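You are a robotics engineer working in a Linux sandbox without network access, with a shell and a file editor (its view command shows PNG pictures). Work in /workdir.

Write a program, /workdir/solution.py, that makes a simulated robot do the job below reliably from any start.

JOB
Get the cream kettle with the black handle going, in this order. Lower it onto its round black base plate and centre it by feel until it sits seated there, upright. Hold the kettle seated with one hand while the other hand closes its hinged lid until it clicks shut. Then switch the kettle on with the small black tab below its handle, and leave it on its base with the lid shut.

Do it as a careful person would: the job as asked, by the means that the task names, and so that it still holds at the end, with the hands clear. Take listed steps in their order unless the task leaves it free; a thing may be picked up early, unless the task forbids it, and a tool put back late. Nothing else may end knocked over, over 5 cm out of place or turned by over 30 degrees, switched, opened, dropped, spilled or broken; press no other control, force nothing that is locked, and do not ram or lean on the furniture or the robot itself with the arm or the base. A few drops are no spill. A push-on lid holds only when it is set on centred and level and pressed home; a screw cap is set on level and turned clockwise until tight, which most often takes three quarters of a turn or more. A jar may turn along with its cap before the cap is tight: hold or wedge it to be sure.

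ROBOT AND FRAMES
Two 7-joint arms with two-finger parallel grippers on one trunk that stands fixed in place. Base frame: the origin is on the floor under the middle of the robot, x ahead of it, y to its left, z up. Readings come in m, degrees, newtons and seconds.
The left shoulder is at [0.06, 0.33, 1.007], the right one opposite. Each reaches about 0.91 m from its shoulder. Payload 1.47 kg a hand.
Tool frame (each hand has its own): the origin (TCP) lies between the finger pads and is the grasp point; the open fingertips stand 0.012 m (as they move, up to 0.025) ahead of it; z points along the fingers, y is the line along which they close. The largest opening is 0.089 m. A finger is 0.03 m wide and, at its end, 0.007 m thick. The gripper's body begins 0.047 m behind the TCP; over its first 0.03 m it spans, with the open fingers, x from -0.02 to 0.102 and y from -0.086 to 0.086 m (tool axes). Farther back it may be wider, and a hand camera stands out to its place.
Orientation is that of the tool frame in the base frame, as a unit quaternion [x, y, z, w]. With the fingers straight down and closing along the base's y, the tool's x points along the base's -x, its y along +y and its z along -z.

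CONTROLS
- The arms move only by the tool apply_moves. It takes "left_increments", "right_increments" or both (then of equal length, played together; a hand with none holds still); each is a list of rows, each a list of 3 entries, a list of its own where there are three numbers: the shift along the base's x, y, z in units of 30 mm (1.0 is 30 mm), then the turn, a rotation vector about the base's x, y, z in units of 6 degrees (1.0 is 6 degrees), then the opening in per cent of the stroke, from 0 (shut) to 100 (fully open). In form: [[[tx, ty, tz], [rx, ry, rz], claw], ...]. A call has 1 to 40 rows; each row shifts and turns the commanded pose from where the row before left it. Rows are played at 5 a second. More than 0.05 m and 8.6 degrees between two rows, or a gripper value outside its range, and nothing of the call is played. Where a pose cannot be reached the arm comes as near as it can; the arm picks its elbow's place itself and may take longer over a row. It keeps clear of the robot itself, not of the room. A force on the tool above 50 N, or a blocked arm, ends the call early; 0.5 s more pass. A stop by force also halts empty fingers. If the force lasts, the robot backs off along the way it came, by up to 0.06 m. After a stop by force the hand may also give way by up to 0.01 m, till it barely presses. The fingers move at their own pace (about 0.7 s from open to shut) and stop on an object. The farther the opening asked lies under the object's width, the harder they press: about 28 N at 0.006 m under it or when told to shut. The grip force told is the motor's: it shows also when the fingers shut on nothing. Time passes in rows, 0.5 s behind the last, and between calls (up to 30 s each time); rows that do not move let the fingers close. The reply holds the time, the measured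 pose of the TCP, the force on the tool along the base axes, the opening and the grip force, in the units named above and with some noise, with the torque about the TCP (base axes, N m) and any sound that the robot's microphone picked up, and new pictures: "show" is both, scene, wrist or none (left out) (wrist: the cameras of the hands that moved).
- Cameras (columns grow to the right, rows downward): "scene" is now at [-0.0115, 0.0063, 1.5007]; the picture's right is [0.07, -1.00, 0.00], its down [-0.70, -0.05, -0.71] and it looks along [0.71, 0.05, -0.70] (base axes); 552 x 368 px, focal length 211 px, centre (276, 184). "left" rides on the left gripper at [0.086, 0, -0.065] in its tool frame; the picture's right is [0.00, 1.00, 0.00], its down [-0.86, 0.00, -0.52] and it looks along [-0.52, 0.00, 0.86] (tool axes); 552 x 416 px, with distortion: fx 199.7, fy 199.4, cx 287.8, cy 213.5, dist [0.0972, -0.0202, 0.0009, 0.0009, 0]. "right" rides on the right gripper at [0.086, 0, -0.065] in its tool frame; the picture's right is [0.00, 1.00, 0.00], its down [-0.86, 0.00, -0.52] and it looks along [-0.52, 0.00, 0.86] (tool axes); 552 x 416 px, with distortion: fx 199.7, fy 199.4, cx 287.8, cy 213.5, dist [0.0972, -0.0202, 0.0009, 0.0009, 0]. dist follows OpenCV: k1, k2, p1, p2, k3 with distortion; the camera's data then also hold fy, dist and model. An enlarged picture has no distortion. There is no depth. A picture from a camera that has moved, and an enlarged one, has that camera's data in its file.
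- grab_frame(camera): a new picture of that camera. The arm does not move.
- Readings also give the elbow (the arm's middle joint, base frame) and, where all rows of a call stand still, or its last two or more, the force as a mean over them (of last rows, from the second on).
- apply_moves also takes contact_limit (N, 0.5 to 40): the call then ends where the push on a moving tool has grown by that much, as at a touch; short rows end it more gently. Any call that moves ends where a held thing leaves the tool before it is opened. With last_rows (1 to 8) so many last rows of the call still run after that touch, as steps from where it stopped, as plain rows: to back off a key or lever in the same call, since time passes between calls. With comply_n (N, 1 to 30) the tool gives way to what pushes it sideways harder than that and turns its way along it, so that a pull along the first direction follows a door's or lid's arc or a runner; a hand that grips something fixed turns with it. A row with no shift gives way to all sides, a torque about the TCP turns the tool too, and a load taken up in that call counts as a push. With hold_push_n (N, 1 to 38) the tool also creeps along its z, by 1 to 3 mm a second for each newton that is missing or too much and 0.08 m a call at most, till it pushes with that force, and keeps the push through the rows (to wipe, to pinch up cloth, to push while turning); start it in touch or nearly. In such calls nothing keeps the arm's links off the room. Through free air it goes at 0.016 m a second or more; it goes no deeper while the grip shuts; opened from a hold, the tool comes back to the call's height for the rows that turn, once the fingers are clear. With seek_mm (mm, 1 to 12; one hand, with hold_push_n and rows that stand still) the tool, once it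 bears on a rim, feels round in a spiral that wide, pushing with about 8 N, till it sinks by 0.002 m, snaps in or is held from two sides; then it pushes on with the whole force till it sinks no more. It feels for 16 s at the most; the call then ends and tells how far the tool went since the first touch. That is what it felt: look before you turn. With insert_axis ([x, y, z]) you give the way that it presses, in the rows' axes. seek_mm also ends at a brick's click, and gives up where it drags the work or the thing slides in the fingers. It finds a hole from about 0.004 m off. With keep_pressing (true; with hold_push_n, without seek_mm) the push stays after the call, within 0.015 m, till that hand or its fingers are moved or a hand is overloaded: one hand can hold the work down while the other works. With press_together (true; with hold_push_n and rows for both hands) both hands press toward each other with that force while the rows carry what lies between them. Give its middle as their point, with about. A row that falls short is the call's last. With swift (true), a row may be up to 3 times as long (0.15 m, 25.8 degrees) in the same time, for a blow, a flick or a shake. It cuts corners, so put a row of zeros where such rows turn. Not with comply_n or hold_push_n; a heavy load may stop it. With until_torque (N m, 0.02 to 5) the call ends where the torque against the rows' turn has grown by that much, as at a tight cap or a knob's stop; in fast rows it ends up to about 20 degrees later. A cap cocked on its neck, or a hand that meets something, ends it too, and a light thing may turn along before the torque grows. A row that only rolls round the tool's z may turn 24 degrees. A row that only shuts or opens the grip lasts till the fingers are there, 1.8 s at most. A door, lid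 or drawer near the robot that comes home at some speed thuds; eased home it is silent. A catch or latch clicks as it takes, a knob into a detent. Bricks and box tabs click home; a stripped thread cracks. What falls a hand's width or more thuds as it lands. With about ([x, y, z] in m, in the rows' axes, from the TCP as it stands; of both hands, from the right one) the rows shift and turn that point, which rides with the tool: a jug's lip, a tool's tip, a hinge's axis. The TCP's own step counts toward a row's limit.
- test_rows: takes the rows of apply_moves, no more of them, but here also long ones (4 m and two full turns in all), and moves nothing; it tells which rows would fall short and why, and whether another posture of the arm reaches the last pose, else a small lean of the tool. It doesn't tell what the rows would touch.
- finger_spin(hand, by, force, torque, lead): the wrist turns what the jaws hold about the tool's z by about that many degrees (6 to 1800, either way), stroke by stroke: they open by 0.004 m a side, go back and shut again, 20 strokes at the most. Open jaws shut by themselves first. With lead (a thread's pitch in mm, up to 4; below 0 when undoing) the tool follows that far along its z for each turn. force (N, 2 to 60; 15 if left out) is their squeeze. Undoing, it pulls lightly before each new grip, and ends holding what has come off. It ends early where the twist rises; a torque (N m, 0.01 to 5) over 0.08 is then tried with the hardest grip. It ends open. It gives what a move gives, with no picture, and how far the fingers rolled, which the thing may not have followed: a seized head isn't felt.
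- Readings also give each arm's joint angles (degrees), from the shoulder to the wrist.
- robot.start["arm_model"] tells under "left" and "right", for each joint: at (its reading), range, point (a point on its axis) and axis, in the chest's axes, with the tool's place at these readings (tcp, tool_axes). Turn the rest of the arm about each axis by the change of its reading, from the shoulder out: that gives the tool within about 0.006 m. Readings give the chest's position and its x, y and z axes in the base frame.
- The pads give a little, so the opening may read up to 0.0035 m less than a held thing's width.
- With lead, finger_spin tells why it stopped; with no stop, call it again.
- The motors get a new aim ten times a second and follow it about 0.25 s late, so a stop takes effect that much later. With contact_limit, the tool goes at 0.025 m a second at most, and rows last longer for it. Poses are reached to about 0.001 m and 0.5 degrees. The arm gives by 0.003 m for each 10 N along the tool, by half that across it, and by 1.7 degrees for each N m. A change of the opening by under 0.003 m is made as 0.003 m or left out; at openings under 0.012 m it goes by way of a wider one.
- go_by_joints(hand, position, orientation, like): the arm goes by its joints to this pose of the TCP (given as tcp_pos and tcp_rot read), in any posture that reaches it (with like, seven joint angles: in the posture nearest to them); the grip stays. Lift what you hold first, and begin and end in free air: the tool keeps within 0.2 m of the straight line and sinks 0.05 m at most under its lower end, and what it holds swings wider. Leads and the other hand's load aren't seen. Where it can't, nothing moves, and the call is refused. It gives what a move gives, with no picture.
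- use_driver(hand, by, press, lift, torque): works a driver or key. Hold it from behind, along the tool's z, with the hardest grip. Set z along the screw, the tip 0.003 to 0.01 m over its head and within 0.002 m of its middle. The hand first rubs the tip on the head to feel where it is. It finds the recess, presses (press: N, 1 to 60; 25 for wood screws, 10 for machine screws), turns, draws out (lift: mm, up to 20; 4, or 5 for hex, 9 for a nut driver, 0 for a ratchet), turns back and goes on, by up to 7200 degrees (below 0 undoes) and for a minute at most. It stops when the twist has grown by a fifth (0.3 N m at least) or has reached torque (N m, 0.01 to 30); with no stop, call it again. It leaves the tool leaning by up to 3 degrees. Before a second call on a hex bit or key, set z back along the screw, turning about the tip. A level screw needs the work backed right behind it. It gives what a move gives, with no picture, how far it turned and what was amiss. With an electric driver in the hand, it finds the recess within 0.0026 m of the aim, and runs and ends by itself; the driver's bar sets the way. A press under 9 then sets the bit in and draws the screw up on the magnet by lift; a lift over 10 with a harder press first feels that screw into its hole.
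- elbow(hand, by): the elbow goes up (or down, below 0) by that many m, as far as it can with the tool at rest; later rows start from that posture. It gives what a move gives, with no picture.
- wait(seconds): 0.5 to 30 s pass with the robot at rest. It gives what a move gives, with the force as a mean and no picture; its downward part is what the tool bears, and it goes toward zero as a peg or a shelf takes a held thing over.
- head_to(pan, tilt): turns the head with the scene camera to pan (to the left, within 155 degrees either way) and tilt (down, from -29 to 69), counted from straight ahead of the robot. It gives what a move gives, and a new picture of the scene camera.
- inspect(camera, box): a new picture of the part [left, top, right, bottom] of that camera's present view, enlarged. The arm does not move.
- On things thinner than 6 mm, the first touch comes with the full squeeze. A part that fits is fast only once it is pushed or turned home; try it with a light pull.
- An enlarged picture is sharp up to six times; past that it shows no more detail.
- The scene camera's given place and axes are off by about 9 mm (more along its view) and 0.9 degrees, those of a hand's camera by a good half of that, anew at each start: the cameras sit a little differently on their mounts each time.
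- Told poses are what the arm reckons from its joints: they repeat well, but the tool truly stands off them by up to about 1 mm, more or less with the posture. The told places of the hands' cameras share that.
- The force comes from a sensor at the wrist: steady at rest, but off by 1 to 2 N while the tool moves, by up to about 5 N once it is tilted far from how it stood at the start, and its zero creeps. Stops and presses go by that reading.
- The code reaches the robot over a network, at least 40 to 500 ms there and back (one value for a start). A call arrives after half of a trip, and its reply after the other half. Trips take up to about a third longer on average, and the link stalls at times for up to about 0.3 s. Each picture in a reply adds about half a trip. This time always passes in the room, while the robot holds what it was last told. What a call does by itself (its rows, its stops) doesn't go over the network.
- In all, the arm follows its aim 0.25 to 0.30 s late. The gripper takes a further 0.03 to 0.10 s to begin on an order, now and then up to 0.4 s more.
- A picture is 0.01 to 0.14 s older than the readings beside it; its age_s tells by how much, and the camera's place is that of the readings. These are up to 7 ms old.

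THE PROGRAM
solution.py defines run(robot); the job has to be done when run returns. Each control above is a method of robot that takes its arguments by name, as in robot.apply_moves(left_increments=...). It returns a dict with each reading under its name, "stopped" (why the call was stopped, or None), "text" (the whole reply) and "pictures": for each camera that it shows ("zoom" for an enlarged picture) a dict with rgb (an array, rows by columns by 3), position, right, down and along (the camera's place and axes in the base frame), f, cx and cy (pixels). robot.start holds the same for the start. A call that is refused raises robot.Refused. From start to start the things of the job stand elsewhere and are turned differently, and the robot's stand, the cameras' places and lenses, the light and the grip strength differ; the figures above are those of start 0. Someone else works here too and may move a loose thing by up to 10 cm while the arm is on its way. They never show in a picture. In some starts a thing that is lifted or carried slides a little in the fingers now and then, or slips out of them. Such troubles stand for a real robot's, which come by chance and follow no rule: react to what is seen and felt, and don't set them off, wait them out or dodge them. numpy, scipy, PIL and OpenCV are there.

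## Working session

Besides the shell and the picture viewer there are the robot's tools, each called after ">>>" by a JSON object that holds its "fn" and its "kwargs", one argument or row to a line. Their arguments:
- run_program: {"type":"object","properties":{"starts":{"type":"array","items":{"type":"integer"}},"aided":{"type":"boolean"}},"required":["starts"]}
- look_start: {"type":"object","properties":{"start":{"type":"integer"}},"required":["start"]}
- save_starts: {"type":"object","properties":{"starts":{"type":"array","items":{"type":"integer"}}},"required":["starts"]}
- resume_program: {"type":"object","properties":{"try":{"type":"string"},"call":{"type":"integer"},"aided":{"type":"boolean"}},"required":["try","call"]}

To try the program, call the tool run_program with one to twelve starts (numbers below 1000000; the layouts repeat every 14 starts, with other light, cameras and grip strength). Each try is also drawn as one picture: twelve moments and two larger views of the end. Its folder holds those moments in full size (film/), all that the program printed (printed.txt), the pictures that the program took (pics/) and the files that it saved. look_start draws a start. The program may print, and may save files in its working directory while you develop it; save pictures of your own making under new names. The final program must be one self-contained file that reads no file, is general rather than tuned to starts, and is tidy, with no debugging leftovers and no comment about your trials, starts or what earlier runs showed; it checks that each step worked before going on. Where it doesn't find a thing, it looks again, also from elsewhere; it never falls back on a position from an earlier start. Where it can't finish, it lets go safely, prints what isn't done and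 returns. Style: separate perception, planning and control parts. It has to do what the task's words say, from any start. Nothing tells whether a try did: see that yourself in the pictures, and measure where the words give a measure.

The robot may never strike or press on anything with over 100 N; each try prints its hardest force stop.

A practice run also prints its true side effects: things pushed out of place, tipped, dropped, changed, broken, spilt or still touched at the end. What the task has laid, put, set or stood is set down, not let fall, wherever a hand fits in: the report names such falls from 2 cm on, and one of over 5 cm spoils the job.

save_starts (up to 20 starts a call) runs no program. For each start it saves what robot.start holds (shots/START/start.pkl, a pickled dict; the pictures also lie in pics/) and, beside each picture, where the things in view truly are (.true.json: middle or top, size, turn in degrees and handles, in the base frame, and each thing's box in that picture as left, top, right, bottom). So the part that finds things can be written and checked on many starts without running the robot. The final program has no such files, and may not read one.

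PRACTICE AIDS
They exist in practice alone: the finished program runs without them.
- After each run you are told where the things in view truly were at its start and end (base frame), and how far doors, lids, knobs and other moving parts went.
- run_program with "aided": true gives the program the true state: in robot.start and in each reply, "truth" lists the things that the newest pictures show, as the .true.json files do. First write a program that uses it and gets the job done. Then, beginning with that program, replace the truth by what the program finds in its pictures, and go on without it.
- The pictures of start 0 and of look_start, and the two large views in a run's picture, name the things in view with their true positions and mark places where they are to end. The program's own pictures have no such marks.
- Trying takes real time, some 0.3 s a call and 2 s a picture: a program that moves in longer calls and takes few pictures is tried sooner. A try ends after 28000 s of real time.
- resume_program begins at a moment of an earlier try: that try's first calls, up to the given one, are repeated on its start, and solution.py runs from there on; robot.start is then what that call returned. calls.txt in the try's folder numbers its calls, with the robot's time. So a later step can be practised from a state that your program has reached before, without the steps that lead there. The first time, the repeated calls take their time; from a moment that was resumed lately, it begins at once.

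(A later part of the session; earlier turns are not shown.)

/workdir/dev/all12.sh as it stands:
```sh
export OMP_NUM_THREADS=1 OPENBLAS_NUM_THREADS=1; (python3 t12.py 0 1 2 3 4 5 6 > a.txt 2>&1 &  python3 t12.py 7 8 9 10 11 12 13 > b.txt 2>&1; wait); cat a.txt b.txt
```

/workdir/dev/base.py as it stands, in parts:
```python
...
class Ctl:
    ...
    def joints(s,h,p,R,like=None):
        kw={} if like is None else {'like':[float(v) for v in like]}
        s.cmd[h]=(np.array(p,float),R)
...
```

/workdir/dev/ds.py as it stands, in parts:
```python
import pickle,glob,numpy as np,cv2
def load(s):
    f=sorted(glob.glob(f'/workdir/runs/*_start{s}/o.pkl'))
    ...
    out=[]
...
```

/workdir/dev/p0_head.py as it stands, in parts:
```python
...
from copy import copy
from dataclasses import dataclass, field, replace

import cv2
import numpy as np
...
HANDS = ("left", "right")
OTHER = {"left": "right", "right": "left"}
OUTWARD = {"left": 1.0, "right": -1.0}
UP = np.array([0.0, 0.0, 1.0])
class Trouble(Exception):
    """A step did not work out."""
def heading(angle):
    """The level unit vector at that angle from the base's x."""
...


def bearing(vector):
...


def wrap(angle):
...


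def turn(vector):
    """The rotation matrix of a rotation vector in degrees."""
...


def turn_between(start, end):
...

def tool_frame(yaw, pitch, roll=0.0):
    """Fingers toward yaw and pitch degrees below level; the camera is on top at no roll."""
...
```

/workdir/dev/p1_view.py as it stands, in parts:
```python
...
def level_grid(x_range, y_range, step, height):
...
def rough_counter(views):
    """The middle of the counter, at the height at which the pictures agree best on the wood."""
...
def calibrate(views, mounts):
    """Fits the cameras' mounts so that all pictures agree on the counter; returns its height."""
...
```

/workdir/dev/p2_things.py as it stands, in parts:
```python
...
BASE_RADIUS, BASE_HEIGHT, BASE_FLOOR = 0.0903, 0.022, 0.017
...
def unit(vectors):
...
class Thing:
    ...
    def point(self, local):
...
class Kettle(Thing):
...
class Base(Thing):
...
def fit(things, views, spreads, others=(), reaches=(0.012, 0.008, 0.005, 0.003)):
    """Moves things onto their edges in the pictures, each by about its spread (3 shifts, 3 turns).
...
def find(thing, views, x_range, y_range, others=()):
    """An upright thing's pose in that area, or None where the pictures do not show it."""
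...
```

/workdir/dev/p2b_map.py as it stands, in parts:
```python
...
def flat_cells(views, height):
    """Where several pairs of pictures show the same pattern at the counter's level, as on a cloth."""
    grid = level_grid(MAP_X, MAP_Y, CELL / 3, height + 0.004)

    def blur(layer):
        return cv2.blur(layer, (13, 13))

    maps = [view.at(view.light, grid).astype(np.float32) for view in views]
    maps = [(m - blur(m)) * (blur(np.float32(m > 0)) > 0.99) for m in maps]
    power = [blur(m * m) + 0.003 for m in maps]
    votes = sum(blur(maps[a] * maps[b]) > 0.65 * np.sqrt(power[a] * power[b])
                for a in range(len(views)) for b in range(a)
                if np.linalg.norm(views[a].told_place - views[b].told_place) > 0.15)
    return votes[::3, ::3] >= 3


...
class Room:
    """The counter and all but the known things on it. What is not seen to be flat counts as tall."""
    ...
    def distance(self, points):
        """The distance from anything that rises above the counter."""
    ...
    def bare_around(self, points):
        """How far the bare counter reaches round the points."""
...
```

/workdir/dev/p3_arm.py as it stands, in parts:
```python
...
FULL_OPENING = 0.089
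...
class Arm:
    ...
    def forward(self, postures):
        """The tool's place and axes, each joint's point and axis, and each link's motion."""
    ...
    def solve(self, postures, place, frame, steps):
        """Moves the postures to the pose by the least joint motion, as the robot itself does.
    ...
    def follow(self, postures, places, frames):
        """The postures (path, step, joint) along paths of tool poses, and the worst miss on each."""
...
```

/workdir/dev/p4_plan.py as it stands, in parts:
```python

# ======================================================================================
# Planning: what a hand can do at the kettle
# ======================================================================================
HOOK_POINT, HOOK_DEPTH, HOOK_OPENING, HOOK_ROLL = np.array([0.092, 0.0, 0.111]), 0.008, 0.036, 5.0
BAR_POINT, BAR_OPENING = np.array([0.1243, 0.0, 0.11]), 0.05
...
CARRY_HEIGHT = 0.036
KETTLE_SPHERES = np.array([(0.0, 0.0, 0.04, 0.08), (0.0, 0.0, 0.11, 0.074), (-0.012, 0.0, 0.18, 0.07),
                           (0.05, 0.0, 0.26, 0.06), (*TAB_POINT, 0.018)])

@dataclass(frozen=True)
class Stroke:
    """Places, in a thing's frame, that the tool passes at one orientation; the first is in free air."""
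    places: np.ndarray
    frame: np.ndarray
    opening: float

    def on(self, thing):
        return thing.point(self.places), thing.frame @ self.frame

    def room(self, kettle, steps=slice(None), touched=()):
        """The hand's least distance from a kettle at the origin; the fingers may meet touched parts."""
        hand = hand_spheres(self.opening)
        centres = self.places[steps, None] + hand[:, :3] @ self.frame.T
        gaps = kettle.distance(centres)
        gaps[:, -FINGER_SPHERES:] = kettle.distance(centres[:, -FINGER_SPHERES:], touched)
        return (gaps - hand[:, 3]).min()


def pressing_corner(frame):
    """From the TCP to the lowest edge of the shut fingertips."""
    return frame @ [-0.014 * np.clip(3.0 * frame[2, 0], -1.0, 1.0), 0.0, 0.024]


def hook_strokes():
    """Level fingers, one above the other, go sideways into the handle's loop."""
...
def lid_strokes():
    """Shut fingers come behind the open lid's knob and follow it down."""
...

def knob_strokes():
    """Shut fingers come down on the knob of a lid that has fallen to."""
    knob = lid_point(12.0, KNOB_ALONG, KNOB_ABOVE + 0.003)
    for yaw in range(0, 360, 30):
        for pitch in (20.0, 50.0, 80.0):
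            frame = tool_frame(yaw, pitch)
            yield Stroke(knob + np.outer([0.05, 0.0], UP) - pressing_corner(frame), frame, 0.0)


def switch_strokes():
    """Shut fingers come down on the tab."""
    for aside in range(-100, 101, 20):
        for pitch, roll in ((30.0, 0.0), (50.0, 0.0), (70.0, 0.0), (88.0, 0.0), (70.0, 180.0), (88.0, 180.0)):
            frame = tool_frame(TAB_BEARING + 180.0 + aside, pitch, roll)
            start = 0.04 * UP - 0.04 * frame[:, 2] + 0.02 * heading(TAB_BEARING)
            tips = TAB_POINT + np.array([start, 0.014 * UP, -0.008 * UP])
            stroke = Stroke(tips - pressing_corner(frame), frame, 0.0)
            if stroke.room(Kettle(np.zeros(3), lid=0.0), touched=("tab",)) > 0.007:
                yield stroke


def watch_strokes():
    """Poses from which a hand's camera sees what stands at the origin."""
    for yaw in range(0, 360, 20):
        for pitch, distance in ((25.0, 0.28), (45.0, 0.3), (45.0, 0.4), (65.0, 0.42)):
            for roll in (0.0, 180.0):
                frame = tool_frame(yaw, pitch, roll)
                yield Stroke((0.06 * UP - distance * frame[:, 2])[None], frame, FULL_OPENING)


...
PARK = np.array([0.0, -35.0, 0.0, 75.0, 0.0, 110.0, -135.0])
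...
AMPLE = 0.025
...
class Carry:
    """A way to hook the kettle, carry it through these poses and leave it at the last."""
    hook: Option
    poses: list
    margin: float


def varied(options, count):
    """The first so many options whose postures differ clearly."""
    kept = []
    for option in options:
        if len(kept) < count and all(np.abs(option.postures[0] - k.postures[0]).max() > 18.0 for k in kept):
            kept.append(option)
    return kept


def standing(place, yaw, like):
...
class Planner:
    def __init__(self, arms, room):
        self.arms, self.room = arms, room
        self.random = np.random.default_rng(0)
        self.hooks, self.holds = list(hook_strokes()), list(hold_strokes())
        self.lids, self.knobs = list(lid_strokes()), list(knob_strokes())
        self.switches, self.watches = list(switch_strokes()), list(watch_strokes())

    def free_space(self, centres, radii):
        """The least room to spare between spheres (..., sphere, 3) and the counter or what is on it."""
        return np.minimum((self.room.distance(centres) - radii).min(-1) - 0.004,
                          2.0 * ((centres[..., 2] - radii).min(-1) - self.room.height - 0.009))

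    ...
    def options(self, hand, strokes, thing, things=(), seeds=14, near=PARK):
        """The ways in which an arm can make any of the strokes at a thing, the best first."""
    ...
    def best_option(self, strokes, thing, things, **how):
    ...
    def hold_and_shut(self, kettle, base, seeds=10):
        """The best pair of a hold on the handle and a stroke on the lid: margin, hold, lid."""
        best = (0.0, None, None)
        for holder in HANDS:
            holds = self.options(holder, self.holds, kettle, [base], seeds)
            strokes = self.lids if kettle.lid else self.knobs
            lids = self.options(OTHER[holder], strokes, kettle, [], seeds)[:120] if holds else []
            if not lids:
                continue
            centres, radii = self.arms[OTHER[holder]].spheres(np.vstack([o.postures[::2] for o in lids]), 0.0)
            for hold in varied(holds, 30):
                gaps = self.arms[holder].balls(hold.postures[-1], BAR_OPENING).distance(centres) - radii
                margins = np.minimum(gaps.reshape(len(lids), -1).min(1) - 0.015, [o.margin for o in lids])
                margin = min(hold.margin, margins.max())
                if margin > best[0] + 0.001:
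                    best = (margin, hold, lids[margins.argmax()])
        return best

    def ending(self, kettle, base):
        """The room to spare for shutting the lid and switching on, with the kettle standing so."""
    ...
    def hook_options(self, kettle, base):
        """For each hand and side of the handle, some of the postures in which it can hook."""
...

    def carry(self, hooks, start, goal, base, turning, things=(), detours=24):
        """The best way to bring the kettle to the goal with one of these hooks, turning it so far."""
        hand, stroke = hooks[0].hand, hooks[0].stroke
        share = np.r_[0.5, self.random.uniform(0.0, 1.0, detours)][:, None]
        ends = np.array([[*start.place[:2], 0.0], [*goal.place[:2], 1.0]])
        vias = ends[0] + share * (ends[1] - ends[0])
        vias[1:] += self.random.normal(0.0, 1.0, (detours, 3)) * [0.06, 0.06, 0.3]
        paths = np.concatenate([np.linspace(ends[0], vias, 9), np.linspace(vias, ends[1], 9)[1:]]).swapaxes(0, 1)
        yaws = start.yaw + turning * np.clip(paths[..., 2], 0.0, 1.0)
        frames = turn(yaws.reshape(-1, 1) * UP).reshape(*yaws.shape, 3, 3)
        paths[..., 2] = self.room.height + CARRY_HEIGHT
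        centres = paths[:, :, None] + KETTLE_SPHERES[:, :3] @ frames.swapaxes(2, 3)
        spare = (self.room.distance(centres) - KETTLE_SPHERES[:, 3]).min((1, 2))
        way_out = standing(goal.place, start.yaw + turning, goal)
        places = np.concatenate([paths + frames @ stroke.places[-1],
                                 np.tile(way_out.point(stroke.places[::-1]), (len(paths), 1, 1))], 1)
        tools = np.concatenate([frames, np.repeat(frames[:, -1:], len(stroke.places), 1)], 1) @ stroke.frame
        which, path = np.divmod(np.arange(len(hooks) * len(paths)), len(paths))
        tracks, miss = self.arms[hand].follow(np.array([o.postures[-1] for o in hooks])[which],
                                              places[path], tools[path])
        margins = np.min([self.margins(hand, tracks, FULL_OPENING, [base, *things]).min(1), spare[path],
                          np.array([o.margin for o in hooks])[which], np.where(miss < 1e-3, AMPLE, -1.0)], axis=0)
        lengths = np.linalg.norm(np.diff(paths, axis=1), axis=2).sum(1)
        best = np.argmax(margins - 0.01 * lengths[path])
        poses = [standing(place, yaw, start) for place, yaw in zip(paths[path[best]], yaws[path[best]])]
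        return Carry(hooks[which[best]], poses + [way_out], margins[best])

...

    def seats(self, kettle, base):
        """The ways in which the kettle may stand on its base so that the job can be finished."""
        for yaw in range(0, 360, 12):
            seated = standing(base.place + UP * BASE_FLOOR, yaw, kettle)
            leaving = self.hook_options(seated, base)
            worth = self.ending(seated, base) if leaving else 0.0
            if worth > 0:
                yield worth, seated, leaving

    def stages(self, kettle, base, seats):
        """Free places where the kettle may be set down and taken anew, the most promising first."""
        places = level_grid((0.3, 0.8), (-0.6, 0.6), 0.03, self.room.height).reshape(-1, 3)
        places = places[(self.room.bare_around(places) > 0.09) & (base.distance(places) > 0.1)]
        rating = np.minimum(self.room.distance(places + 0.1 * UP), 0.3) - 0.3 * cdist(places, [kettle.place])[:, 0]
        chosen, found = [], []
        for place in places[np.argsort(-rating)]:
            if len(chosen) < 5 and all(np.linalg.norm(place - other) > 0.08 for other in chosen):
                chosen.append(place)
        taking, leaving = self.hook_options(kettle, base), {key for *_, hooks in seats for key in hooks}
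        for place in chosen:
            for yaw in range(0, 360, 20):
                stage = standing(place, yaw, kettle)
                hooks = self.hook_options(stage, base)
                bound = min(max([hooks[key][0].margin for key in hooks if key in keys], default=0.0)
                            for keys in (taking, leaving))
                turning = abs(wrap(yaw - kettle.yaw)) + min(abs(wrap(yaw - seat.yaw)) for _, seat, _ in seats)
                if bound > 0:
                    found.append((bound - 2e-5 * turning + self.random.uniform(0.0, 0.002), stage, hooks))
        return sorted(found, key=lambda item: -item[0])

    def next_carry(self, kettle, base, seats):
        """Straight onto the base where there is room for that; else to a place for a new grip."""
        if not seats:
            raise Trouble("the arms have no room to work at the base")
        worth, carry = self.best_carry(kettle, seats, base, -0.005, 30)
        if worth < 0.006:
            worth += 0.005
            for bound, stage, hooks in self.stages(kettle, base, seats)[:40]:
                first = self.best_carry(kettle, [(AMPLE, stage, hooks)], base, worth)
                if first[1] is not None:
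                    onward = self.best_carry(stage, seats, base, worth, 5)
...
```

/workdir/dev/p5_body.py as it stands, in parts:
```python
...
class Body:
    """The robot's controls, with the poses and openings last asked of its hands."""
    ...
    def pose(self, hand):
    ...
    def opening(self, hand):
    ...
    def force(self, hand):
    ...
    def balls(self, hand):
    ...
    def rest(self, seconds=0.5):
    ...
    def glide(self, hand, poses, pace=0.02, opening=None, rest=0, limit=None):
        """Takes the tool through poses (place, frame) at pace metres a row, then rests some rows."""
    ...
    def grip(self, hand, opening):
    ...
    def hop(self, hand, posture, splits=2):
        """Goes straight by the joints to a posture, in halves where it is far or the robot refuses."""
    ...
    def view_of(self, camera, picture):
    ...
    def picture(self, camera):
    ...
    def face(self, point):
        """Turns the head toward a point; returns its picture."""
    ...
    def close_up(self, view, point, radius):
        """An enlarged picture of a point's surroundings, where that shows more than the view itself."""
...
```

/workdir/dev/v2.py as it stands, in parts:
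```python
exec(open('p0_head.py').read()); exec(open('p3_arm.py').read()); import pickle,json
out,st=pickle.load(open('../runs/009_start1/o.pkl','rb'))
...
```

```bash
cd /workdir/dev; cp p4_plan.py p4_old.py; python3 - <<'E'
s=open('p4_plan.py').read()
a=s.index('def knob_strokes'); b=s.index('def switch_strokes'); s=s[:a]+s[b:]
a=s.index('def watch_strokes'); b=s.index('# ======================================================================================\n# Planning: postures'); s=s[:a]+s[b:]
s=s.replace('''        self.lids, self.knobs = list(lid_strokes()), list(knob_strokes())
        self.switches, self.watches = list(switch_strokes()), list(watch_strokes())
''','''        self.lids, self.switches = list(lid_strokes()), list(switch_strokes())
''')
s=s.replace('''            strokes = self.lids if kettle.lid else self.knobs
            lids = self.options(OTHER[holder], strokes, kettle, [], seeds)[:120] if holds else []
''','''            lids = self.options(OTHER[holder], self.lids, kettle, [], seeds)[:120] if holds else []
''')
s=s.replace('''def varied(options''','''@dataclass(frozen=True)
class Stand:
    """A way for the kettle to stand, the hooks that reach it there and the room to work on it."""
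    kettle: Kettle
    hooks: dict
    margin: float = AMPLE


def toll(margin):
    """What little room costs a plan, counted in carries."""
    return 4.0 * (1.0 - min(margin, AMPLE) / AMPLE) ** 3 if margin > 0 else np.inf


def cheapest_chain(costs, ending_costs):
    """The nodes of the cheapest way from node 0 to any ending; empty where there is none."""
    totals, before = dijkstra(np.where(np.isfinite(costs), costs, 0.0), indices=0, return_predecessors=True)
    chain = [np.argmin(totals + ending_costs)]
    if not np.isfinite((totals + ending_costs)[chain[0]]):
        return []
    while chain[0] != 0:
        chain.insert(0, before[chain[0]])
    return chain


def varied(options''')
a=s.index('    def carry(self'); s=s[:a]+'''    def seats(self, kettle, base):
        """The ways in which the kettle may stand on its base so that the job can be finished."""
        for yaw in range(0, 360, 8):
            seated = standing(base.place + UP * BASE_FLOOR, yaw, kettle)
            hooks = self.hook_options(seated, base)
            margin = self.ending(seated, base) if hooks else 0.0
            if margin > 0:
                yield Stand(seated, hooks, margin)

    def stages(self, kettle, base):
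        """Ways for the kettle to stand on free parts of the counter, to be taken anew."""
        places = level_grid((0.3, 0.8), (-0.6, 0.6), 0.03, self.room.height).reshape(-1, 3)
        places = places[(self.room.bare_around(places) > 0.09) & (base.distance(places) > 0.1)]
        rating = np.minimum(self.room.distance(places + 0.1 * UP), 0.3) - 0.3 * cdist(places, [kettle.place])[:, 0]
        chosen = []
        for place in places[np.argsort(-rating)]:
            if len(chosen) < 6 and all(np.linalg.norm(place - other) > 0.08 for other in chosen):
                chosen.append(place)
        for place in chosen:
            for yaw in range(0, 360, 20):
                stage = standing(place, yaw, kettle)
                if hooks := self.hook_options(stage, base):
                    yield Stand(stage, hooks)

    def load_room(self, paths, frames):
        """The kettle's room to spare on each path; the tightness of its two ends is not counted."""
        centres = paths[:, :, None] + KETTLE_SPHERES[:, :3] @ frames.swapaxes(2, 3)
        spare = (self.room.distance(centres) - KETTLE_SPHERES[:, 3]).min(2)
        relief = [AMPLE - spare[:, [end]] - 0.25 * np.linalg.norm(paths - paths[:, [end]], axis=2) for end in (0, -1)]
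        return (spare + np.maximum(0.0, np.maximum(*relief))).min(1)

    def carry(self, hooks, start, goal, base, turning, detours=24):
        """The best way to bring the kettle to the goal with one of these hooks, turning it so far."""
        hand, stroke = hooks[0].hand, hooks[0].stroke
        share = np.r_[0.5, self.random.uniform(0.0, 1.0, detours)][:, None]
        ends = np.array([[*start.place[:2], 0.0], [*goal.place[:2], 1.0]])
        vias = ends[0] + share * (ends[1] - ends[0])
        vias[1:] += self.random.normal(0.0, 1.0, (detours, 3)) * [0.06, 0.06, 0.3]
        paths = np.concatenate([np.linspace(ends[0], vias, 9), np.linspace(vias, ends[1], 9)[1:]]).swapaxes(0, 1)
        yaws = start.yaw + turning * np.clip(paths[..., 2], 0.0, 1.0)
        frames = turn(yaws.reshape(-1, 1) * UP).reshape(*yaws.shape, 3, 3)
        paths[..., 2] = self.room.height + CARRY_HEIGHT
        places = np.concatenate([paths + frames @ stroke.places[-1],
                                 np.tile(goal.point(stroke.places[::-1]), (len(paths), 1, 1))], 1)
        tools = np.concatenate([frames, np.repeat(frames[:, -1:], len(stroke.places), 1)], 1) @ stroke.frame
        which, path = np.divmod(np.arange(len(hooks) * len(paths)), len(paths))
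        tracks, miss = self.arms[hand].follow(np.array([o.postures[-1] for o in hooks])[which],
                                              places[path], tools[path])
        margins = np.min([self.margins(hand, tracks, FULL_OPENING, [base, self.parked(OTHER[hand])]).min(1),
                          self.load_room(paths, frames)[path], np.array([o.margin for o in hooks])[which],
                          np.where(miss < 1e-3, AMPLE, -1.0)], axis=0)
        lengths = np.linalg.norm(np.diff(paths, axis=1), axis=2).sum(1)
        best = np.argmax(margins - 0.01 * lengths[path])
        poses = [standing(place, yaw, start) for place, yaw in zip(paths[path[best]], yaws[path[best]])]
        return Carry(hooks[which[best]], poses, goal, margins[best])

    def carries(self, stands, base, goals, trials):
        """The best series of carries from the first stand to one of the last so many, and its cost.

        Each carry is taken to have room until it is needed; only then is it worked out."""
        costs, ways = np.full((len(stands), len(stands)), np.inf), {}
        for a, b in product(range(len(stands) - goals), range(1, len(stands))):
            short, ways[a, b] = wrap(stands[b].kettle.yaw - stands[a].kettle.yaw), []
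            for key in sorted(set(stands[a].hooks) & set(stands[b].hooks)) if a != b else ():
                taking, leaving = stands[a].hooks[key], stands[b].hooks[key]
                change = cdist([o.postures[-1] for o in taking], [o.postures[-1] for o in leaving], "chebyshev").min()
                for turning in (short, short - math.copysign(360.0, short)):
                    effort = 1.0 + 0.002 * abs(turning) + (change / 200.0) ** 2
                    if abs(turning) < 240.0:
                        ways[a, b].append([effort + toll(min(taking[0].margin, leaving[0].margin)), effort, key, turning, None])
            costs[a, b] = min((way[0] for way in ways[a, b]), default=np.inf)
        endings = np.r_[np.full(len(stands) - goals, np.inf), [toll(stand.margin) for stand in stands[-goals:]]]
        for _ in range(trials):
            chain = cheapest_chain(costs, endings)
            legs = [(a, b, min(ways[a, b], key=lambda way: way[0])) for a, b in zip(chain, chain[1:])]
            if not legs:
                break
            if all(way[-1] for *_, way in legs):
                return [way[-1] for *_, way in legs], sum(way[0] for *_, way in legs) + endings[chain[-1]]
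            a, b, way = next(leg for leg in legs if not leg[2][-1])
            _, effort, key, turning, _ = way
            carry = self.carry(stands[a].hooks[key], stands[a].kettle, stands[b].kettle, base, turning)
            way[0], way[-1] = effort + toll(carry.margin), carry
            costs[a, b] = min(way[0] for way in ways[a, b])
        return [], np.inf

    def next_carry(self, kettle, base):
        """Straight onto the base where there is room for that; else to a place for a new grip."""
        if self.known_base is None or np.linalg.norm(self.known_base.place - base.place) > 0.01:
            self.known_base, self.known_seats, self.known_stages = base, list(self.seats(kettle, base)), []
        start, seats = Stand(kettle, self.hook_options(kettle, base)), self.known_seats
        if not seats:
            raise Trouble("the arms have no room to work at the base")
        plans = [self.carries([start, *seats], base, len(seats), 60)]
        if plans[0][1] > 2.8:
            self.known_stages = self.known_stages or list(self.stages(kettle, base))
            plans.append(self.carries([start, *self.known_stages, *seats], base, len(seats), 400))
        carries = min(plans, key=lambda plan: plan[1])[0]
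        if not carries:
            raise Trouble("the arms have no room to bring the kettle to its base")
        return carries[0]

    def route(self, hand, start, goal, opening, things):
        """Postures from start to goal, between which the arm can go straight by its joints."""
        arm, ends = self.arms[hand], np.array([start, goal], float)
        at_ends = self.margins(hand, ends, opening, things)
        places, frames = arm.forward(ends)[:2]
        weights = np.array([1.0, 1.0, 0.7, 0.7, 0.4, 0.4, 0.25])

        def passable(a, b, demand):
            way = np.linspace(a, b, 3 + int(np.linalg.norm((b - a) * weights) / 1.5))
            from_ends = cdist(way * weights, ends * weights)
            needed = np.minimum(demand, (at_ends - 0.003 + 0.03 * demand * from_ends).min(1))
            return np.all(self.margins(hand, way, opening, things) > needed)

        for demand in (0.02, 0.02, 0.012, 0.012, 0.005, 0.005):
            shifts = (self.random.normal(0.0, 0.05, (60, 2, 3)) + 0.15 * UP - 0.05 * frames[:, :, 2]) * self.random.uniform(0.2, 1.5, (60, 2, 1))
            raised = arm.solve(np.tile(ends, (60, 1)), (places + shifts).reshape(-1, 3), np.tile(frames, (60, 1, 1)), 6)[0]
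            mixed = self.random.dirichlet([0.7] * 3, 200) @ np.vstack([ends, PARK])
            nodes = np.vstack([PARK, raised, mixed + self.random.normal(0.0, 22.0, mixed.shape)])
            nodes = np.vstack([ends, nodes[self.margins(hand, nodes, opening, things) > demand + 0.004]])
            lengths, passed = cdist(nodes * weights, nodes * weights), set()
            lengths = lengths + lengths ** 2 / 500.0 + 5.0
            for _ in range(500):
                chain = cheapest_chain(lengths, np.where(np.arange(len(nodes)) == 1, 0.0, np.inf))
                if not chain:
                    break
                for a, b in zip(chain, chain[1:]):
                    if (a, b) not in passed and not passable(nodes[a], nodes[b], demand):
                        lengths[a, b] = lengths[b, a] = np.inf
                        break
                    passed.add((a, b))
                else:
                    return nodes[chain]
        raise Trouble(f"the {hand} arm has no free way")
'''
s=s.replace('''    """A way to hook the kettle, carry it through these poses and leave it at the last."""
    hook: Option
    poses: list
''','''    """A way to hook the kettle, carry it through these poses and set it down at the goal."""
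    hook: Option
    poses: list
    goal: Kettle
''')
s=s.replace('''
    def free_space(''','''        self.known_base, self.known_seats, self.known_stages = None, [], []

    def parked(self, hand):
        return self.arms[hand].balls(PARK, FULL_OPENING)

    def free_space(''')
open('p4_plan.py','w').write(s)
h=open('p0_head.py').read().replace("field, replace\n","field, replace\nfrom itertools import product\n"); open('p0_head.py','w').write(h)
E
cat > t12.py <<'E'
exec(open('dl.py').read())
for s in map(int,sys.argv[1:]):
    room,K,B,arms,m=pickle.load(open(f'/tmp/room{s}.pkl','rb')); t=time.time(); P=Planner(arms,room)
    print(s,'hooks',{k[0][0]+str(k[1]):round(o[0].margin*1000) for k,o in P.hook_options(K,B).items()})
    try:
        for leg in range(5):
            c=P.next_carry(K,B); r=P.route(c.hook.hand,PARK,c.hook.postures[0],0.036,[K,B,P.parked(OTHER[c.hook.hand])])
            print('   carry',c.hook.hand,round(c.margin*1000),round(K.yaw),'->',round(c.goal.yaw),c.goal.place,c.hook.postures[0].round(),len(r),round(time.time()-t,1)); K=c.goal
            if K.place[2]>room.height+0.01: break
    except Trouble as e: print('   ',e,round(time.time()-t,1))
    print('   seats',' '.join(f"{round(k.kettle.yaw)}:{round(k.margin*1000)}"+''.join(a[0]+str(b) for a,b in k.hooks) for k in P.known_seats))
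E
time bash all12.sh
```

```text
0 hooks {'l1': 25, 'r1': 25}
   carry right 25 172 -> 180 [0.54 0.   0.86] [ 24.   6.   1. 143. 120.  73. 116.] 3 4.9
   carry left 24 180 -> -136 [0.87 0.09 0.87] [-17.  11.  21. 138.  91.  85. 122.] 3 5.1
   seats -144:25l0 -136:25l0 -128:24l0 -120:25l0 -112:25l0r0 -104:16l0r0
1 hooks {'r0': 25}
   carry right 25 -43 -> 160 [ 0.42 -0.3   0.86] [ 60.  22. -77. 146. 124.  94. -55.] 4 5.5
   carry right 16 160 -> 104 [ 0.62 -0.51  0.87] [-97.  -5.  39. 156.  57. 110. 111.] 5 6.1
   seats 104:20r1
2 hooks {'l0': 25, 'r0': 25}
   carry left 24 -87 -> -80 [0.68 0.27 0.88] [  28.   27.   46.  126. -113.   96.   51.] 3 4.0
   seats -128:25l0 -120:25l0 -112:25l0r0 -104:25l0r0 -96:25l0r0 -88:25l0r0 -80:25l0r0 -72:24l0r0 -64:24l0r0 -56:25l0r0 -48:14l0r0
3 hooks {'l1': 25}
   carry left 25 6 -> -40 [0.45 0.   0.86] [  7.  20.   1. 124. 102.  81. -55.] 3 7.4
   carry left 24 -40 -> -56 [0.67 0.26 0.88] [ 60.  63.  21.  55. -91. 125.  32.] 4 8.0
   seats -128:25l0 -120:24l0 -112:25l0r0 -104:25l0r0 -96:25l0r0 -88:25l0r0 -80:25l0r0 -72:25l0r0 -64:25l0r0 -56:25l0r0 -48:19l0r0
4 hooks {'l0': 25, 'r0': 25}
   carry left 24 -84 -> -80 [0.59 0.26 0.87] [  27.   23.   48.  131. -109.   97.   54.] 4 7.7
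   seats -168:6l1r1 -160:20l1r1 -152:25l0 -144:24l0 -136:25l0 -128:25l0 -120:25l0r0 -112:25l0r0 -104:25r0 -96:25l0r0 -88:25l0r0 -80:25l0r0 -72:25l0r0 -64:25l0r0 -56:25l0r0 -48:24l0 -40:25l0r0 -32:22l0r0
5 hooks {'l1': 18, 'r0': 25}
   carry right 25 -29 -> -40 [0.57 0.15 0.86] [  0.  -2.   0. 153. 116.  77. -64.] 3 7.4
   carry left 24 -40 -> -104 [0.79 0.05 0.88] [ 32.  48.  30.  86. -99. 114.  40.] 3 7.7
   seats -144:25l0 -136:25l0r0 -128:25l0r0 -120:25l0r0 -112:25l0r0 -104:22l0r0 -96:7l0r0
6 hooks {'l1': 25, 'r1': 25}
   carry left 24 96 -> 152 [0.73 0.07 0.87] [  -5.  -22.   53.  165. -120.   59. -104.] 4 3.7
   seats 144:9l1r1 152:10l1r1 160:25l1r1 -152:25l0 -144:25l0 -136:25l0r0 -128:25l0r0 -120:25l0r0 -112:22l0r0
7 hooks {'l0': 22, 'l1': 25, 'r1': 25}
   carry left 19 176 -> -144 [0.69 0.2  0.87] [ 14.  22. -50. 131.  64. 122. 112.] 4 4.9
   seats 168:6l1r1 -144:25l0 -136:25l0 -128:25l0 -120:25l0r0 -112:25l0r0 -104:25l0r0 -96:25l0r0 -88:25l0r0 -80:25l0r0 -72:22l0r0
8 hooks {'l1': 20, 'r1': 25}
   carry left 20 108 -> 152 [0.69 0.   0.87] [  20.  -23.   46.  168.  -90.   72. -117.] 3 4.7
   seats 128:9l1 144:16l1r1 152:22l1r1 160:25r1 -152:24l0r0 -144:25l0r0 -136:25l0r0 -128:25l0r0 -120:24l0r0 -112:18l0r0 -104:3l0r0
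9 hooks {'l0': 25, 'r0': 5}
   carry left 25 -59 -> -60 [0.48 0.27 0.86] [ 71.  32.   6. 105. -79. 104.  50.] 4 6.0
   carry right 24 -60 -> -120 [0.76 0.07 0.87] [  17.   23.   44.  128. -150.   66. -120.] 4 6.3
   seats -144:25l0 -136:25l0r0 -128:25l0r0 -120:25l0r0 -112:15l0r0
10 hooks {'l0': 25, 'l1': 23, 'r0': 25}
   carry right 24 -59 -> -104 [0.65 0.15 0.88] [  13.  -23.   48.  165. -147.   55.  -91.] 3 5.1
   seats 136:0l1r1 144:3l1r1 160:17l1r1 -144:25l0 -136:25l0r0 -128:25l0r0 -120:25l0r0 -112:25l0r0 -104:25l0r0 -96:14l0r0 -88:3l0r0
11 hooks {'r1': 25}
   carry right 24 81 -> 120 [0.57 0.   0.86] [ 70.  48.  11.  81. -99.  92.  38.] 4 6.2
   carry left 25 120 -> 180 [0.48 0.12 0.86] [  59.   19.    7.  126.  -87.   95. -125.] 3 6.6
   carry left 24 180 -> -136 [0.8  0.04 0.88] [-53.   4.  34. 147.  72.  97. 119.] 3 6.9
   seats -144:25l0 -136:25l0r0 -128:24l0r0 -120:25l0r0 -112:24l0r0 -104:15l0r0
12 hooks {'l0': 25, 'r0': 25}
   carry right 24 -80 -> -120 [0.75 0.08 0.87] [  16.   20.   61.  140. -120.   92. -125.] 4 2.2
   seats -144:25l0 -136:25l0r0 -128:25l0r0 -120:25l0r0 -112:18l0r0 -104:3l0r0
13 hooks {'l0': 25, 'r0': 22}
   carry right 22 -65 -> -136 [0.75 0.02 0.88] [  16.  -22.   35.  167. -152.   57.  -93.] 3 3.5
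   seats 128:5l1r1 136:25l1r1 144:25l1r1 -168:25l0 -160:25l0 -152:25l0 -144:25l0r0 -136:19l0r0 -128:6l0r0
real	0m42.764s
user	1m15.640s
sys	0m0.694s
```

```bash
cd /workdir/dev; cat > p6_job.py <<'E'


# ======================================================================================
# Control: looking and going about
# ======================================================================================

# Places for a hand to look from: bearing off the counter's middle, reach, rise, pitch and wrist roll.
SURVEYS = (((-10.0, 0.33, 0.285, 75.0, -165.0), (0.0, 0.56, 0.295, 55.0, 0.0), (35.0, 0.37, 0.32, 80.0, 125.0)),
           ((-15.0, 0.45, 0.3, 65.0, -30.0), (15.0, 0.48, 0.3, 60.0, 160.0), (25.0, 0.42, 0.32, 70.0, 30.0)))
WHOLE_AREA = ((0.25, 1.0), (-0.8, 0.8))
STANDING = (0.006, 0.006, 0.004, 0.3, 0.3, 4.0)
HANGING = (0.006, 0.006, 0.006, 3.0, 3.0, 5.0)
LYING = (0.005, 0.005, 0.001, 0.1, 0.1, 0.0)


class Moved(Trouble):
    """A thing is not where the plan has it."""


class Scout:
    """Keeps track of the room, the kettle and its base, and takes the arms about among them."""

    def __init__(self, body):
        self.body = body
        self.kettle = self.base = self.planner = None

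    def survey(self):
        """Looks the counter over with all cameras, and from other places where that is not enough."""
        body = self.body
        views = [body.view_of(camera, picture) for camera, picture in body.robot.start["pictures"].items()]
        for hand in HANDS:
            self.park(hand)
        views.append(body.face(rough_counter(views)))
        middle = rough_counter(views)
        for stations in SURVEYS:
            fresh = [body.face(middle)] if stations is not SURVEYS[0] else views[-1:]
            for hand in HANDS:
                for posture in survey_postures(body.arms[hand], middle, stations):
                    body.hop(hand, posture)
                    body.rest()
                    fresh.append(body.picture(hand))
                body.hop(hand, PARK)
            views += [view for view in fresh if view not in views]
            height = calibrate(views, body.mounts)
            self.kettle = find(Kettle(UP * height), fresh, *WHOLE_AREA)
            self.base = self.kettle and find(Base(UP * height), fresh, *WHOLE_AREA, [self.kettle])
            if self.base:
                self.planner = Planner(body.arms, Room(views, height, [self.kettle, self.base]))
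                return
        raise Trouble("the kettle and its base were not both found")

    def pictures(self, hands, point, radius):
        """Whole pictures and close-ups of a point's surroundings, from the head and these hands."""
        whole = [self.body.face(point)] + [self.body.picture(hand) for hand in hands]
        return whole, [self.body.close_up(view, point, radius) for view in whole]

    def sight(self, thing, spread, hands, other):
        """A thing's pose in new pictures; where it is no longer seen, the surroundings are searched."""
        middle, radius = (0.12 * UP, 0.19) if isinstance(thing, Kettle) else (0.01 * UP, 0.13)
        for _ in range(2):
            whole, close = self.pictures(hands, thing.point(middle), radius)
            (fitted,), shifted = fit([thing], close, [spread], [other])
            count, share = support(fitted, shifted, [other])
            if count >= 25 and share >= 0.55:
                return fitted
            x, y, _ = thing.place
            thing = find(standing(thing.place, 0.0, thing), whole, (x - 0.15, x + 0.15), (y - 0.15, y + 0.15), [other])
            if thing is None:
                break
        raise Trouble(f"the {type(fitted).__name__.lower()} is not seen")

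    def see_kettle(self, hands, spread=STANDING):
        self.kettle = self.sight(self.kettle, spread, hands, self.base)

    def see_base(self, hands):
        self.base = self.sight(self.base, LYING, hands, self.kettle)

    def see_both(self, hands):
        """Looks at the kettle's foot and the base together; returns the shift that would centre it."""
        close = self.pictures(hands, self.base.place + 0.06 * UP, 0.17)[1]
        (kettle, base), shifted = fit([self.kettle, self.base], close, [HANGING, LYING])
        if support(kettle, shifted, [base])[1] < 0.5 or support(base, shifted, [kettle])[1] < 0.5:
            raise Moved("the kettle or its base is not where it should be")
        self.kettle, self.base = kettle, base
        return base.place + UP * BASE_FLOOR - kettle.place

    def go(self, hand, posture):
        """Takes an arm to a posture, clear of everything known."""
        body = self.body
        if np.abs(body.posture(hand) - posture).max() < 3.0:
            return
        way = [posture]
        if self.planner:
            things = [self.kettle, self.base, body.balls(OTHER[hand])]
            way = self.planner.route(hand, body.posture(hand), posture, body.opening(hand), things)[1:]
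        for step in way:
            body.hop(hand, step)

    def park(self, hand):
        self.go(hand, PARK)

    def approach(self, option, opening, spread=STANDING):
        """Brings a hand to the start of a stroke, and lines it up with the kettle as seen from there."""
        body, hand = self.body, option.hand
        body.grip(hand, opening)
        self.go(hand, option.postures[0])
        planned = body.aim[hand]
        for _ in range(2):
            self.see_kettle([hand], spread)
            places, frame = option.stroke.on(replace(self.kettle, frame=turn(UP * self.kettle.yaw)))
            if pose_gap((places[0], frame), planned) > 0.03:
                raise Moved("the kettle has been moved")
            gap = pose_gap((places[0], frame), body.aim[hand])
            body.glide(hand, [(places[0], frame)])
            if gap < 0.008:
                break
        return [(place, frame) for place in places]


def survey_postures(arm, middle, stations):
    facing = bearing(middle - arm.shoulder)
    for aside, reach, rise, pitch, roll in stations:
        yaw = facing + OUTWARD[arm.hand] * aside
        guess = [-OUTWARD[arm.hand] * yaw, -10.0, 0.0, 70.0, 0.0, 70.0, 0.0]
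        place = arm.shoulder + reach * heading(yaw) + rise * UP
        yield np.r_[arm.solve(guess, place, tool_frame(yaw, pitch), 30)[0][0, :6], roll]


def pose_gap(first, second):
    """How far two poses of the tool are apart; a degree counts as two millimetres."""
    return max(np.linalg.norm(first[0] - second[0]), 0.002 * np.linalg.norm(turn_between(first[1], second[1])))


# ======================================================================================
# Control: carrying the kettle
# ======================================================================================

LEAST_WEIGHT = 7.0
CENTRED, UPRIGHT = 0.003, 1.2


class Hook:
    """A hand inside the handle's loop."""

    def __init__(self, scout, option):
        self.scout, self.body, self.hand, self.stroke = scout, scout.body, option.hand, option.stroke
        self.empty = self.body.force(self.hand)
        self.grasp = None

    def stroke_poses(self):
        places, frame = self.stroke.on(replace(self.scout.kettle, frame=turn(UP * self.scout.kettle.yaw)))
        return [(place, frame) for place in places]

    def load(self):
        return (self.empty - self.body.force(self.hand))[2]

    def note_grasp(self):
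        """Keeps the kettle's present pose in the tool's frame."""
        place, frame = self.body.pose(self.hand)
        self.grasp = (self.scout.kettle.place - place) @ frame, frame.T @ self.scout.kettle.frame

    def move(self, poses, **how):
        """Moves the hand, and the kettle's known pose with it."""
        try:
            self.body.glide(self.hand, poses, **how)
        finally:
            place, frame = self.body.pose(self.hand)
            self.scout.kettle = replace(self.scout.kettle, place=place + frame @ self.grasp[0], frame=frame @ self.grasp[1])

    def shift(self, by, **how):
        place, frame = self.body.aim[self.hand]
        self.move([(place + by, frame)], **how)

    def tool_for(self, kettle):
        """The tool's pose that puts the kettle's foot and heading so, with the wrist's present roll."""
        frame = turn(UP * wrap(kettle.yaw - self.scout.kettle.yaw)) @ self.body.aim[self.hand][1]
        return kettle.place - frame @ self.grasp[0], frame

    def enter(self):
        self.body.glide(self.hand, self.stroke_poses(), pace=0.01, limit=5.0, rest=2)
        self.empty = self.body.force(self.hand)

    def lift(self, height):
        """Spreads the fingers and lifts; the wrist rolls to make up for the kettle's sag."""
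        body, hand, kettle = self.body, self.hand, self.scout.kettle
        place, frame = self.stroke_poses()[-1]
        body.glide(hand, [(place, frame)])
        body.grip(hand, FULL_OPENING)
        self.note_grasp()
        rolled = turn(HOOK_ROLL * heading(kettle.yaw + 90.0)) @ frame
        body.glide(hand, [(place + 0.008 * UP, rolled), (place + (height + 0.002) * UP, rolled)], pace=0.005, rest=3)
        self.scout.kettle = replace(kettle, place=kettle.place + height * UP)
        self.note_grasp()
        if self.load() < LEAST_WEIGHT:
            raise Trouble("the kettle did not come up")

    def level(self):
        """Looks how the kettle hangs, and rolls the wrist till it is upright."""
        self.scout.see_kettle([self.hand], HANGING)
        self.note_grasp()
        kettle, (place, frame) = self.scout.kettle, self.body.aim[self.hand]
        lean = np.degrees(np.cross(kettle.frame[:, 2], UP)) @ frame[:, 2]
        self.move([(place, turn(np.clip(lean, -5.0, 5.0) * frame[:, 2]) @ frame)], pace=0.005)

    def carry(self, poses):
        self.move([self.tool_for(pose) for pose in poses], pace=0.012, rest=2)
        if pose_gap(self.body.pose(self.hand), self.body.aim[self.hand]) > 0.012:
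            raise Trouble("the arm fell short with the kettle")
        if self.load() < LEAST_WEIGHT:
            raise Trouble("the kettle no longer hangs on the hand")

    def lower(self):
        """Lowers the kettle till it stands, giving way to whatever pushes it aside."""
        self.body.rest()
        hanging, weight = self.body.force(self.hand), self.load()
        for _ in range(40):
            push = self.body.force(self.hand) - hanging
            if push[2] > weight - 3.0:
                return
            aside = np.r_[push[:2], 0.0]
            give = 0.001 * unit(aside) if np.linalg.norm(aside) > 2.0 else 0.0
            self.shift(give - (0.0015 if push[2] > 1.5 else 0.0025) * UP, rest=2)
        raise Trouble("the kettle did not come to rest")

    def release(self):
        """Lets the standing kettle go; the fingers stay in the loop."""
        self.scout.kettle = replace(self.scout.kettle, frame=turn(UP * self.scout.kettle.yaw))
        self.body.grip(self.hand, HOOK_OPENING)
        self.body.glide(self.hand, self.stroke_poses()[-1:], pace=0.005)
        self.grasp = None

    def leave(self):
        self.body.glide(self.hand, self.stroke_poses()[::-1], pace=0.01)


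# ======================================================================================
# Control: the job
# ======================================================================================

class Job:

    def __init__(self, robot):
        self.body = Body(robot)
        self.scout = Scout(self.body)

    def seat(self):
        """Carries the kettle to its base, by way of other places where it needs a new grip."""
        scout, body = self.scout, self.body
        for _ in range(8):
            carry = scout.planner.next_carry(scout.kettle, scout.base)
            hand = carry.hook.hand
            scout.park(OTHER[hand])
            try:
                scout.approach(carry.hook, HOOK_OPENING)
            except Moved:
                continue
            hook = Hook(scout, carry.hook)
            hook.enter()
            hook.lift(CARRY_HEIGHT)
            hook.level()
            hook.carry(carry.poses)
            if carry.goal.place[2] < scout.planner.room.height + 0.01:
                hook.shift((0.008 - CARRY_HEIGHT) * UP, pace=0.005)
                hook.lower()
                hook.release()
                hook.leave()
                scout.see_kettle([hand])
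                continue
            for _ in range(3):
                offset = scout.see_both([hand])
                hook.note_grasp()
                hook.shift(offset * [1, 1, 0], pace=0.005)
                hook.shift((offset[2] + 0.008) * UP, pace=0.005)
                hook.lower()
                hook.release()
                offset = scout.see_both([hand])
                if np.linalg.norm(offset[:2]) < CENTRED and scout.kettle.tilt < UPRIGHT:
                    break
                hook.lift(0.014)
                hook.level()
            hook.leave()
            scout.see_both([hand])
            return

    def press(self, hand, depth, most):
        """Pushes down in small steps till something clicks; returns whether it did."""
        body = self.body
        body.rest()
        free, lowest, heard = body.force(hand), body.pose(hand)[0][2] - depth, len(body.sounds)
        while (body.force(hand) - free)[2] < most and body.pose(hand)[0][2] > lowest:
            body.shift(hand, -0.002 * UP, rest=2)
            if any("click" in sound for sound in body.sounds[heard:]):
                return True
        return False

    def shut_lid(self):
        scout, body = self.scout, self.body
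        _, hold, lid = scout.planner.hold_and_shut(replace(scout.kettle, frame=turn(UP * scout.kettle.yaw)), scout.base, 20)
        if hold is None:
            raise Trouble("the arms have no room to shut the lid")
        scout.park(lid.hand)
        holding = scout.approach(hold, BAR_OPENING)
        body.glide(hold.hand, holding, pace=0.01, limit=5.0)
        body.grip(hold.hand, 0.0)
        shutting = scout.approach(lid, 0.0)
        body.glide(lid.hand, shutting[:2], pace=0.01)
        body.glide(lid.hand, shutting[2:], pace=0.006)
        clicked = self.press(lid.hand, 0.035, 42.0)
        scout.kettle = replace(scout.kettle, lid=0.0)
        body.glide(lid.hand, shutting[:3:-1])
        scout.park(lid.hand)
        body.grip(hold.hand, BAR_OPENING)
        body.glide(hold.hand, holding[::-1], pace=0.01)
        scout.park(hold.hand)
        return clicked

    def switch_on(self):
        scout, body = self.scout, self.body
        option = scout.planner.best_option(scout.planner.switches, replace(scout.kettle, frame=turn(UP * scout.kettle.yaw)), [scout.base], seeds=30)
        if option is None:
            raise Trouble("the arms have no room to press the switch")
        poses = scout.approach(option, 0.0)
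        body.glide(option.hand, poses[:2], pace=0.01)
        clicked = self.press(option.hand, 0.034, 25.0)
        body.glide(option.hand, poses[1::-1], pace=0.01)
        scout.park(option.hand)
        return clicked


def run(robot):
    job = Job(robot)
    job.scout.survey()
    job.seat()
    print(job.shut_lid())
    print(job.switch_on())
E
cat > p7_debug.py <<'E'


# ---- practice logging (not part of the program) ----
import time as _time, traceback as _tb, pickle as _pk
np.set_printoptions(precision=1, suppress=True, linewidth=200)
_T = {}
_LOG = []
class _Tap:
    def __init__(s, r): s.r = r; s.start = r.start; s.Refused = r.Refused; s.n = 0; s.t = 0; s.see(r.start)
    def see(s, rep):
        for t in rep.get('truth') or []: _T[t['name']] = t
        if 'heard' in rep: print(f'   [{s.n}] heard', rep['heard'])
        if rep.get('stopped'): print(f'   [{s.n}] STOP', rep['stopped'])
        s.t = rep.get('t', s.t)
    def __getattr__(s, k):
        def f(**kw):
            s.n += 1
            try: rep = getattr(s.r, k)(**kw)
            except s.r.Refused as e:
                print(f'   [{s.n}] REFUSED', k, str(e)[:200]); raise
            s.see(rep); return rep
        return f
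_tap = None
def _say(*a): print(f'[{_tap.n} t{_tap.t:.0f}]', *a)
def _true():
    if 'kettle' not in _T: return None
    k = _T['kettle']; b = _T['kettle base']
    ax = np.array(k['centre']) - 0.0315 * heading(k['yaw']) - 0.098 * UP
    bb = np.array(b.get('top', b.get('centre'))); bb[2] = 0.86
    return ax, k['yaw'], k.get('tilt'), bb
def _state(sc):
    k, b = sc.kettle, sc.base
    if k is None or b is None: return ''
    s = f'K {1000*k.place} yaw {k.yaw:.1f} tilt {k.tilt:.1f} B {1000*b.place}'
    t = _true()
    if t: s += f' | errK {1000*(k.place-t[0])} {wrap(k.yaw-t[1]):.1f} tilt {t[2]} errB {1000*(b.place-t[3])} true off {1000*(t[0]-t[3])} lid {_T.get("kettle lid",{}).get("now")} sw {_T.get("kettle switch",{}).get("now")}'
    return s
def _wrap(cls, name, after):
    f = getattr(cls, name)
    def g(self, *a, **kw):
        t0 = _time.process_time()
        try: r = f(self, *a, **kw)
        except Trouble as e:
            _say(name, 'TROUBLE', e); raise
        _say(name, after(self, r, *a), f'({_time.process_time()-t0:.0f}s)' if _time.process_time()-t0 > 3 else ''); return r
    setattr(cls, name, g)
for _n in ('survey', 'see_kettle', 'see_base', 'see_both'): _wrap(Scout, _n, lambda s, r, *a: _state(s))
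_wrap(Scout, 'go', lambda s, r, h, q: f'{h} {q.round()} off {np.abs(s.body.posture(h)-q).max():.0f}')
for _n in ('enter', 'lift', 'level', 'carry', 'lower', 'release', 'leave'):
    _wrap(Hook, _n, lambda s, r, *a: f'F {s.body.force(s.hand)-s.empty} T {s.body.reading[s.hand+"_wrist_torque"]} q {s.body.posture(s.hand).round()} gap {1000*pose_gap(s.body.pose(s.hand), s.body.aim[s.hand]):.1f}')
_wrap(Planner, 'next_carry', lambda s, c, *a: f'{c.hook.hand} m {1000*c.margin:.0f} -> {1000*c.goal.place} {c.goal.yaw:.0f}')
_wrap(Planner, 'hold_and_shut', lambda s, r, *a: '') if 0 else None
_wrap(Job, 'press', lambda s, r, h, *a: f'{r} {h} {1000*s.body.pose(h)[0]} F {s.body.force(h)}')
_support = support
def support(thing, views, others=()):
    r = _support(thing, views, others); _LOG.append(f'{type(thing).__name__[0]}{r[0]}/{r[1]:.2f}'); return r
_state0 = _state
def _state(sc):
    s = _state0(sc) + ' sup ' + ' '.join(_LOG[-4:]); _LOG.clear(); return s
_glide = Body.glide
def _g(self, hand, poses, **kw):
    _glide(self, hand, poses, **kw)
    if kw.get('rest') == 2 and len(poses) == 1: print('        ', hand[0], 1000*self.pose(hand)[0], 'aim', round(1000*self.aim[hand][0][2],1), 'F', self.force(hand))
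Body.glide = _g
_pics = Scout.pictures
_SHOTS = []
def _p(self, hands, point, radius):
    r = _pics(self, hands, point, radius); _SHOTS.append(dict(n=_tap.n, views=[v._src for v in r[0]+r[1]], K=(self.kettle.place, self.kettle.frame, self.kettle.lid), B=self.base.place, true=_true(), q={h: (self.body.posture(h), self.body.opening(h)) for h in HANDS}, mounts=dict(self.body.mounts))); return r
Scout.pictures = _p
_vo = Body.view_of
def _v(self, camera, picture):
    v = _vo(self, camera, picture); v._src = (camera, picture); return v
Body.view_of = _v
_run = run
def run(robot):
    global _tap
    _tap = _Tap(robot)
    try: _run(_tap)
    except Exception: print(_tb.format_exc()[-900:])
    _say('end')
    _pk.dump(dict(shots=_SHOTS, start={k: v for k, v in robot.start.items() if k != 'pictures'}), open('shots.pkl', 'wb'))
E
cat > build.sh <<'E'
cd /workdir/dev; cat p0_head.py p1_view.py p2_things.py p2b_map.py p3_arm.py p4_plan.py p5_body.py p6_job.py > final.py
if [ "$1" = final ]; then cp final.py ../solution.py; else cat final.py p7_debug.py > ../solution.py; fi
python3 -c "import ast;ast.parse(open('/workdir/solution.py').read())"; python3 -m pyflakes final.py 2>/dev/null; wc -l final.py
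E
bash build.sh
```

```text
1524 final.py
```

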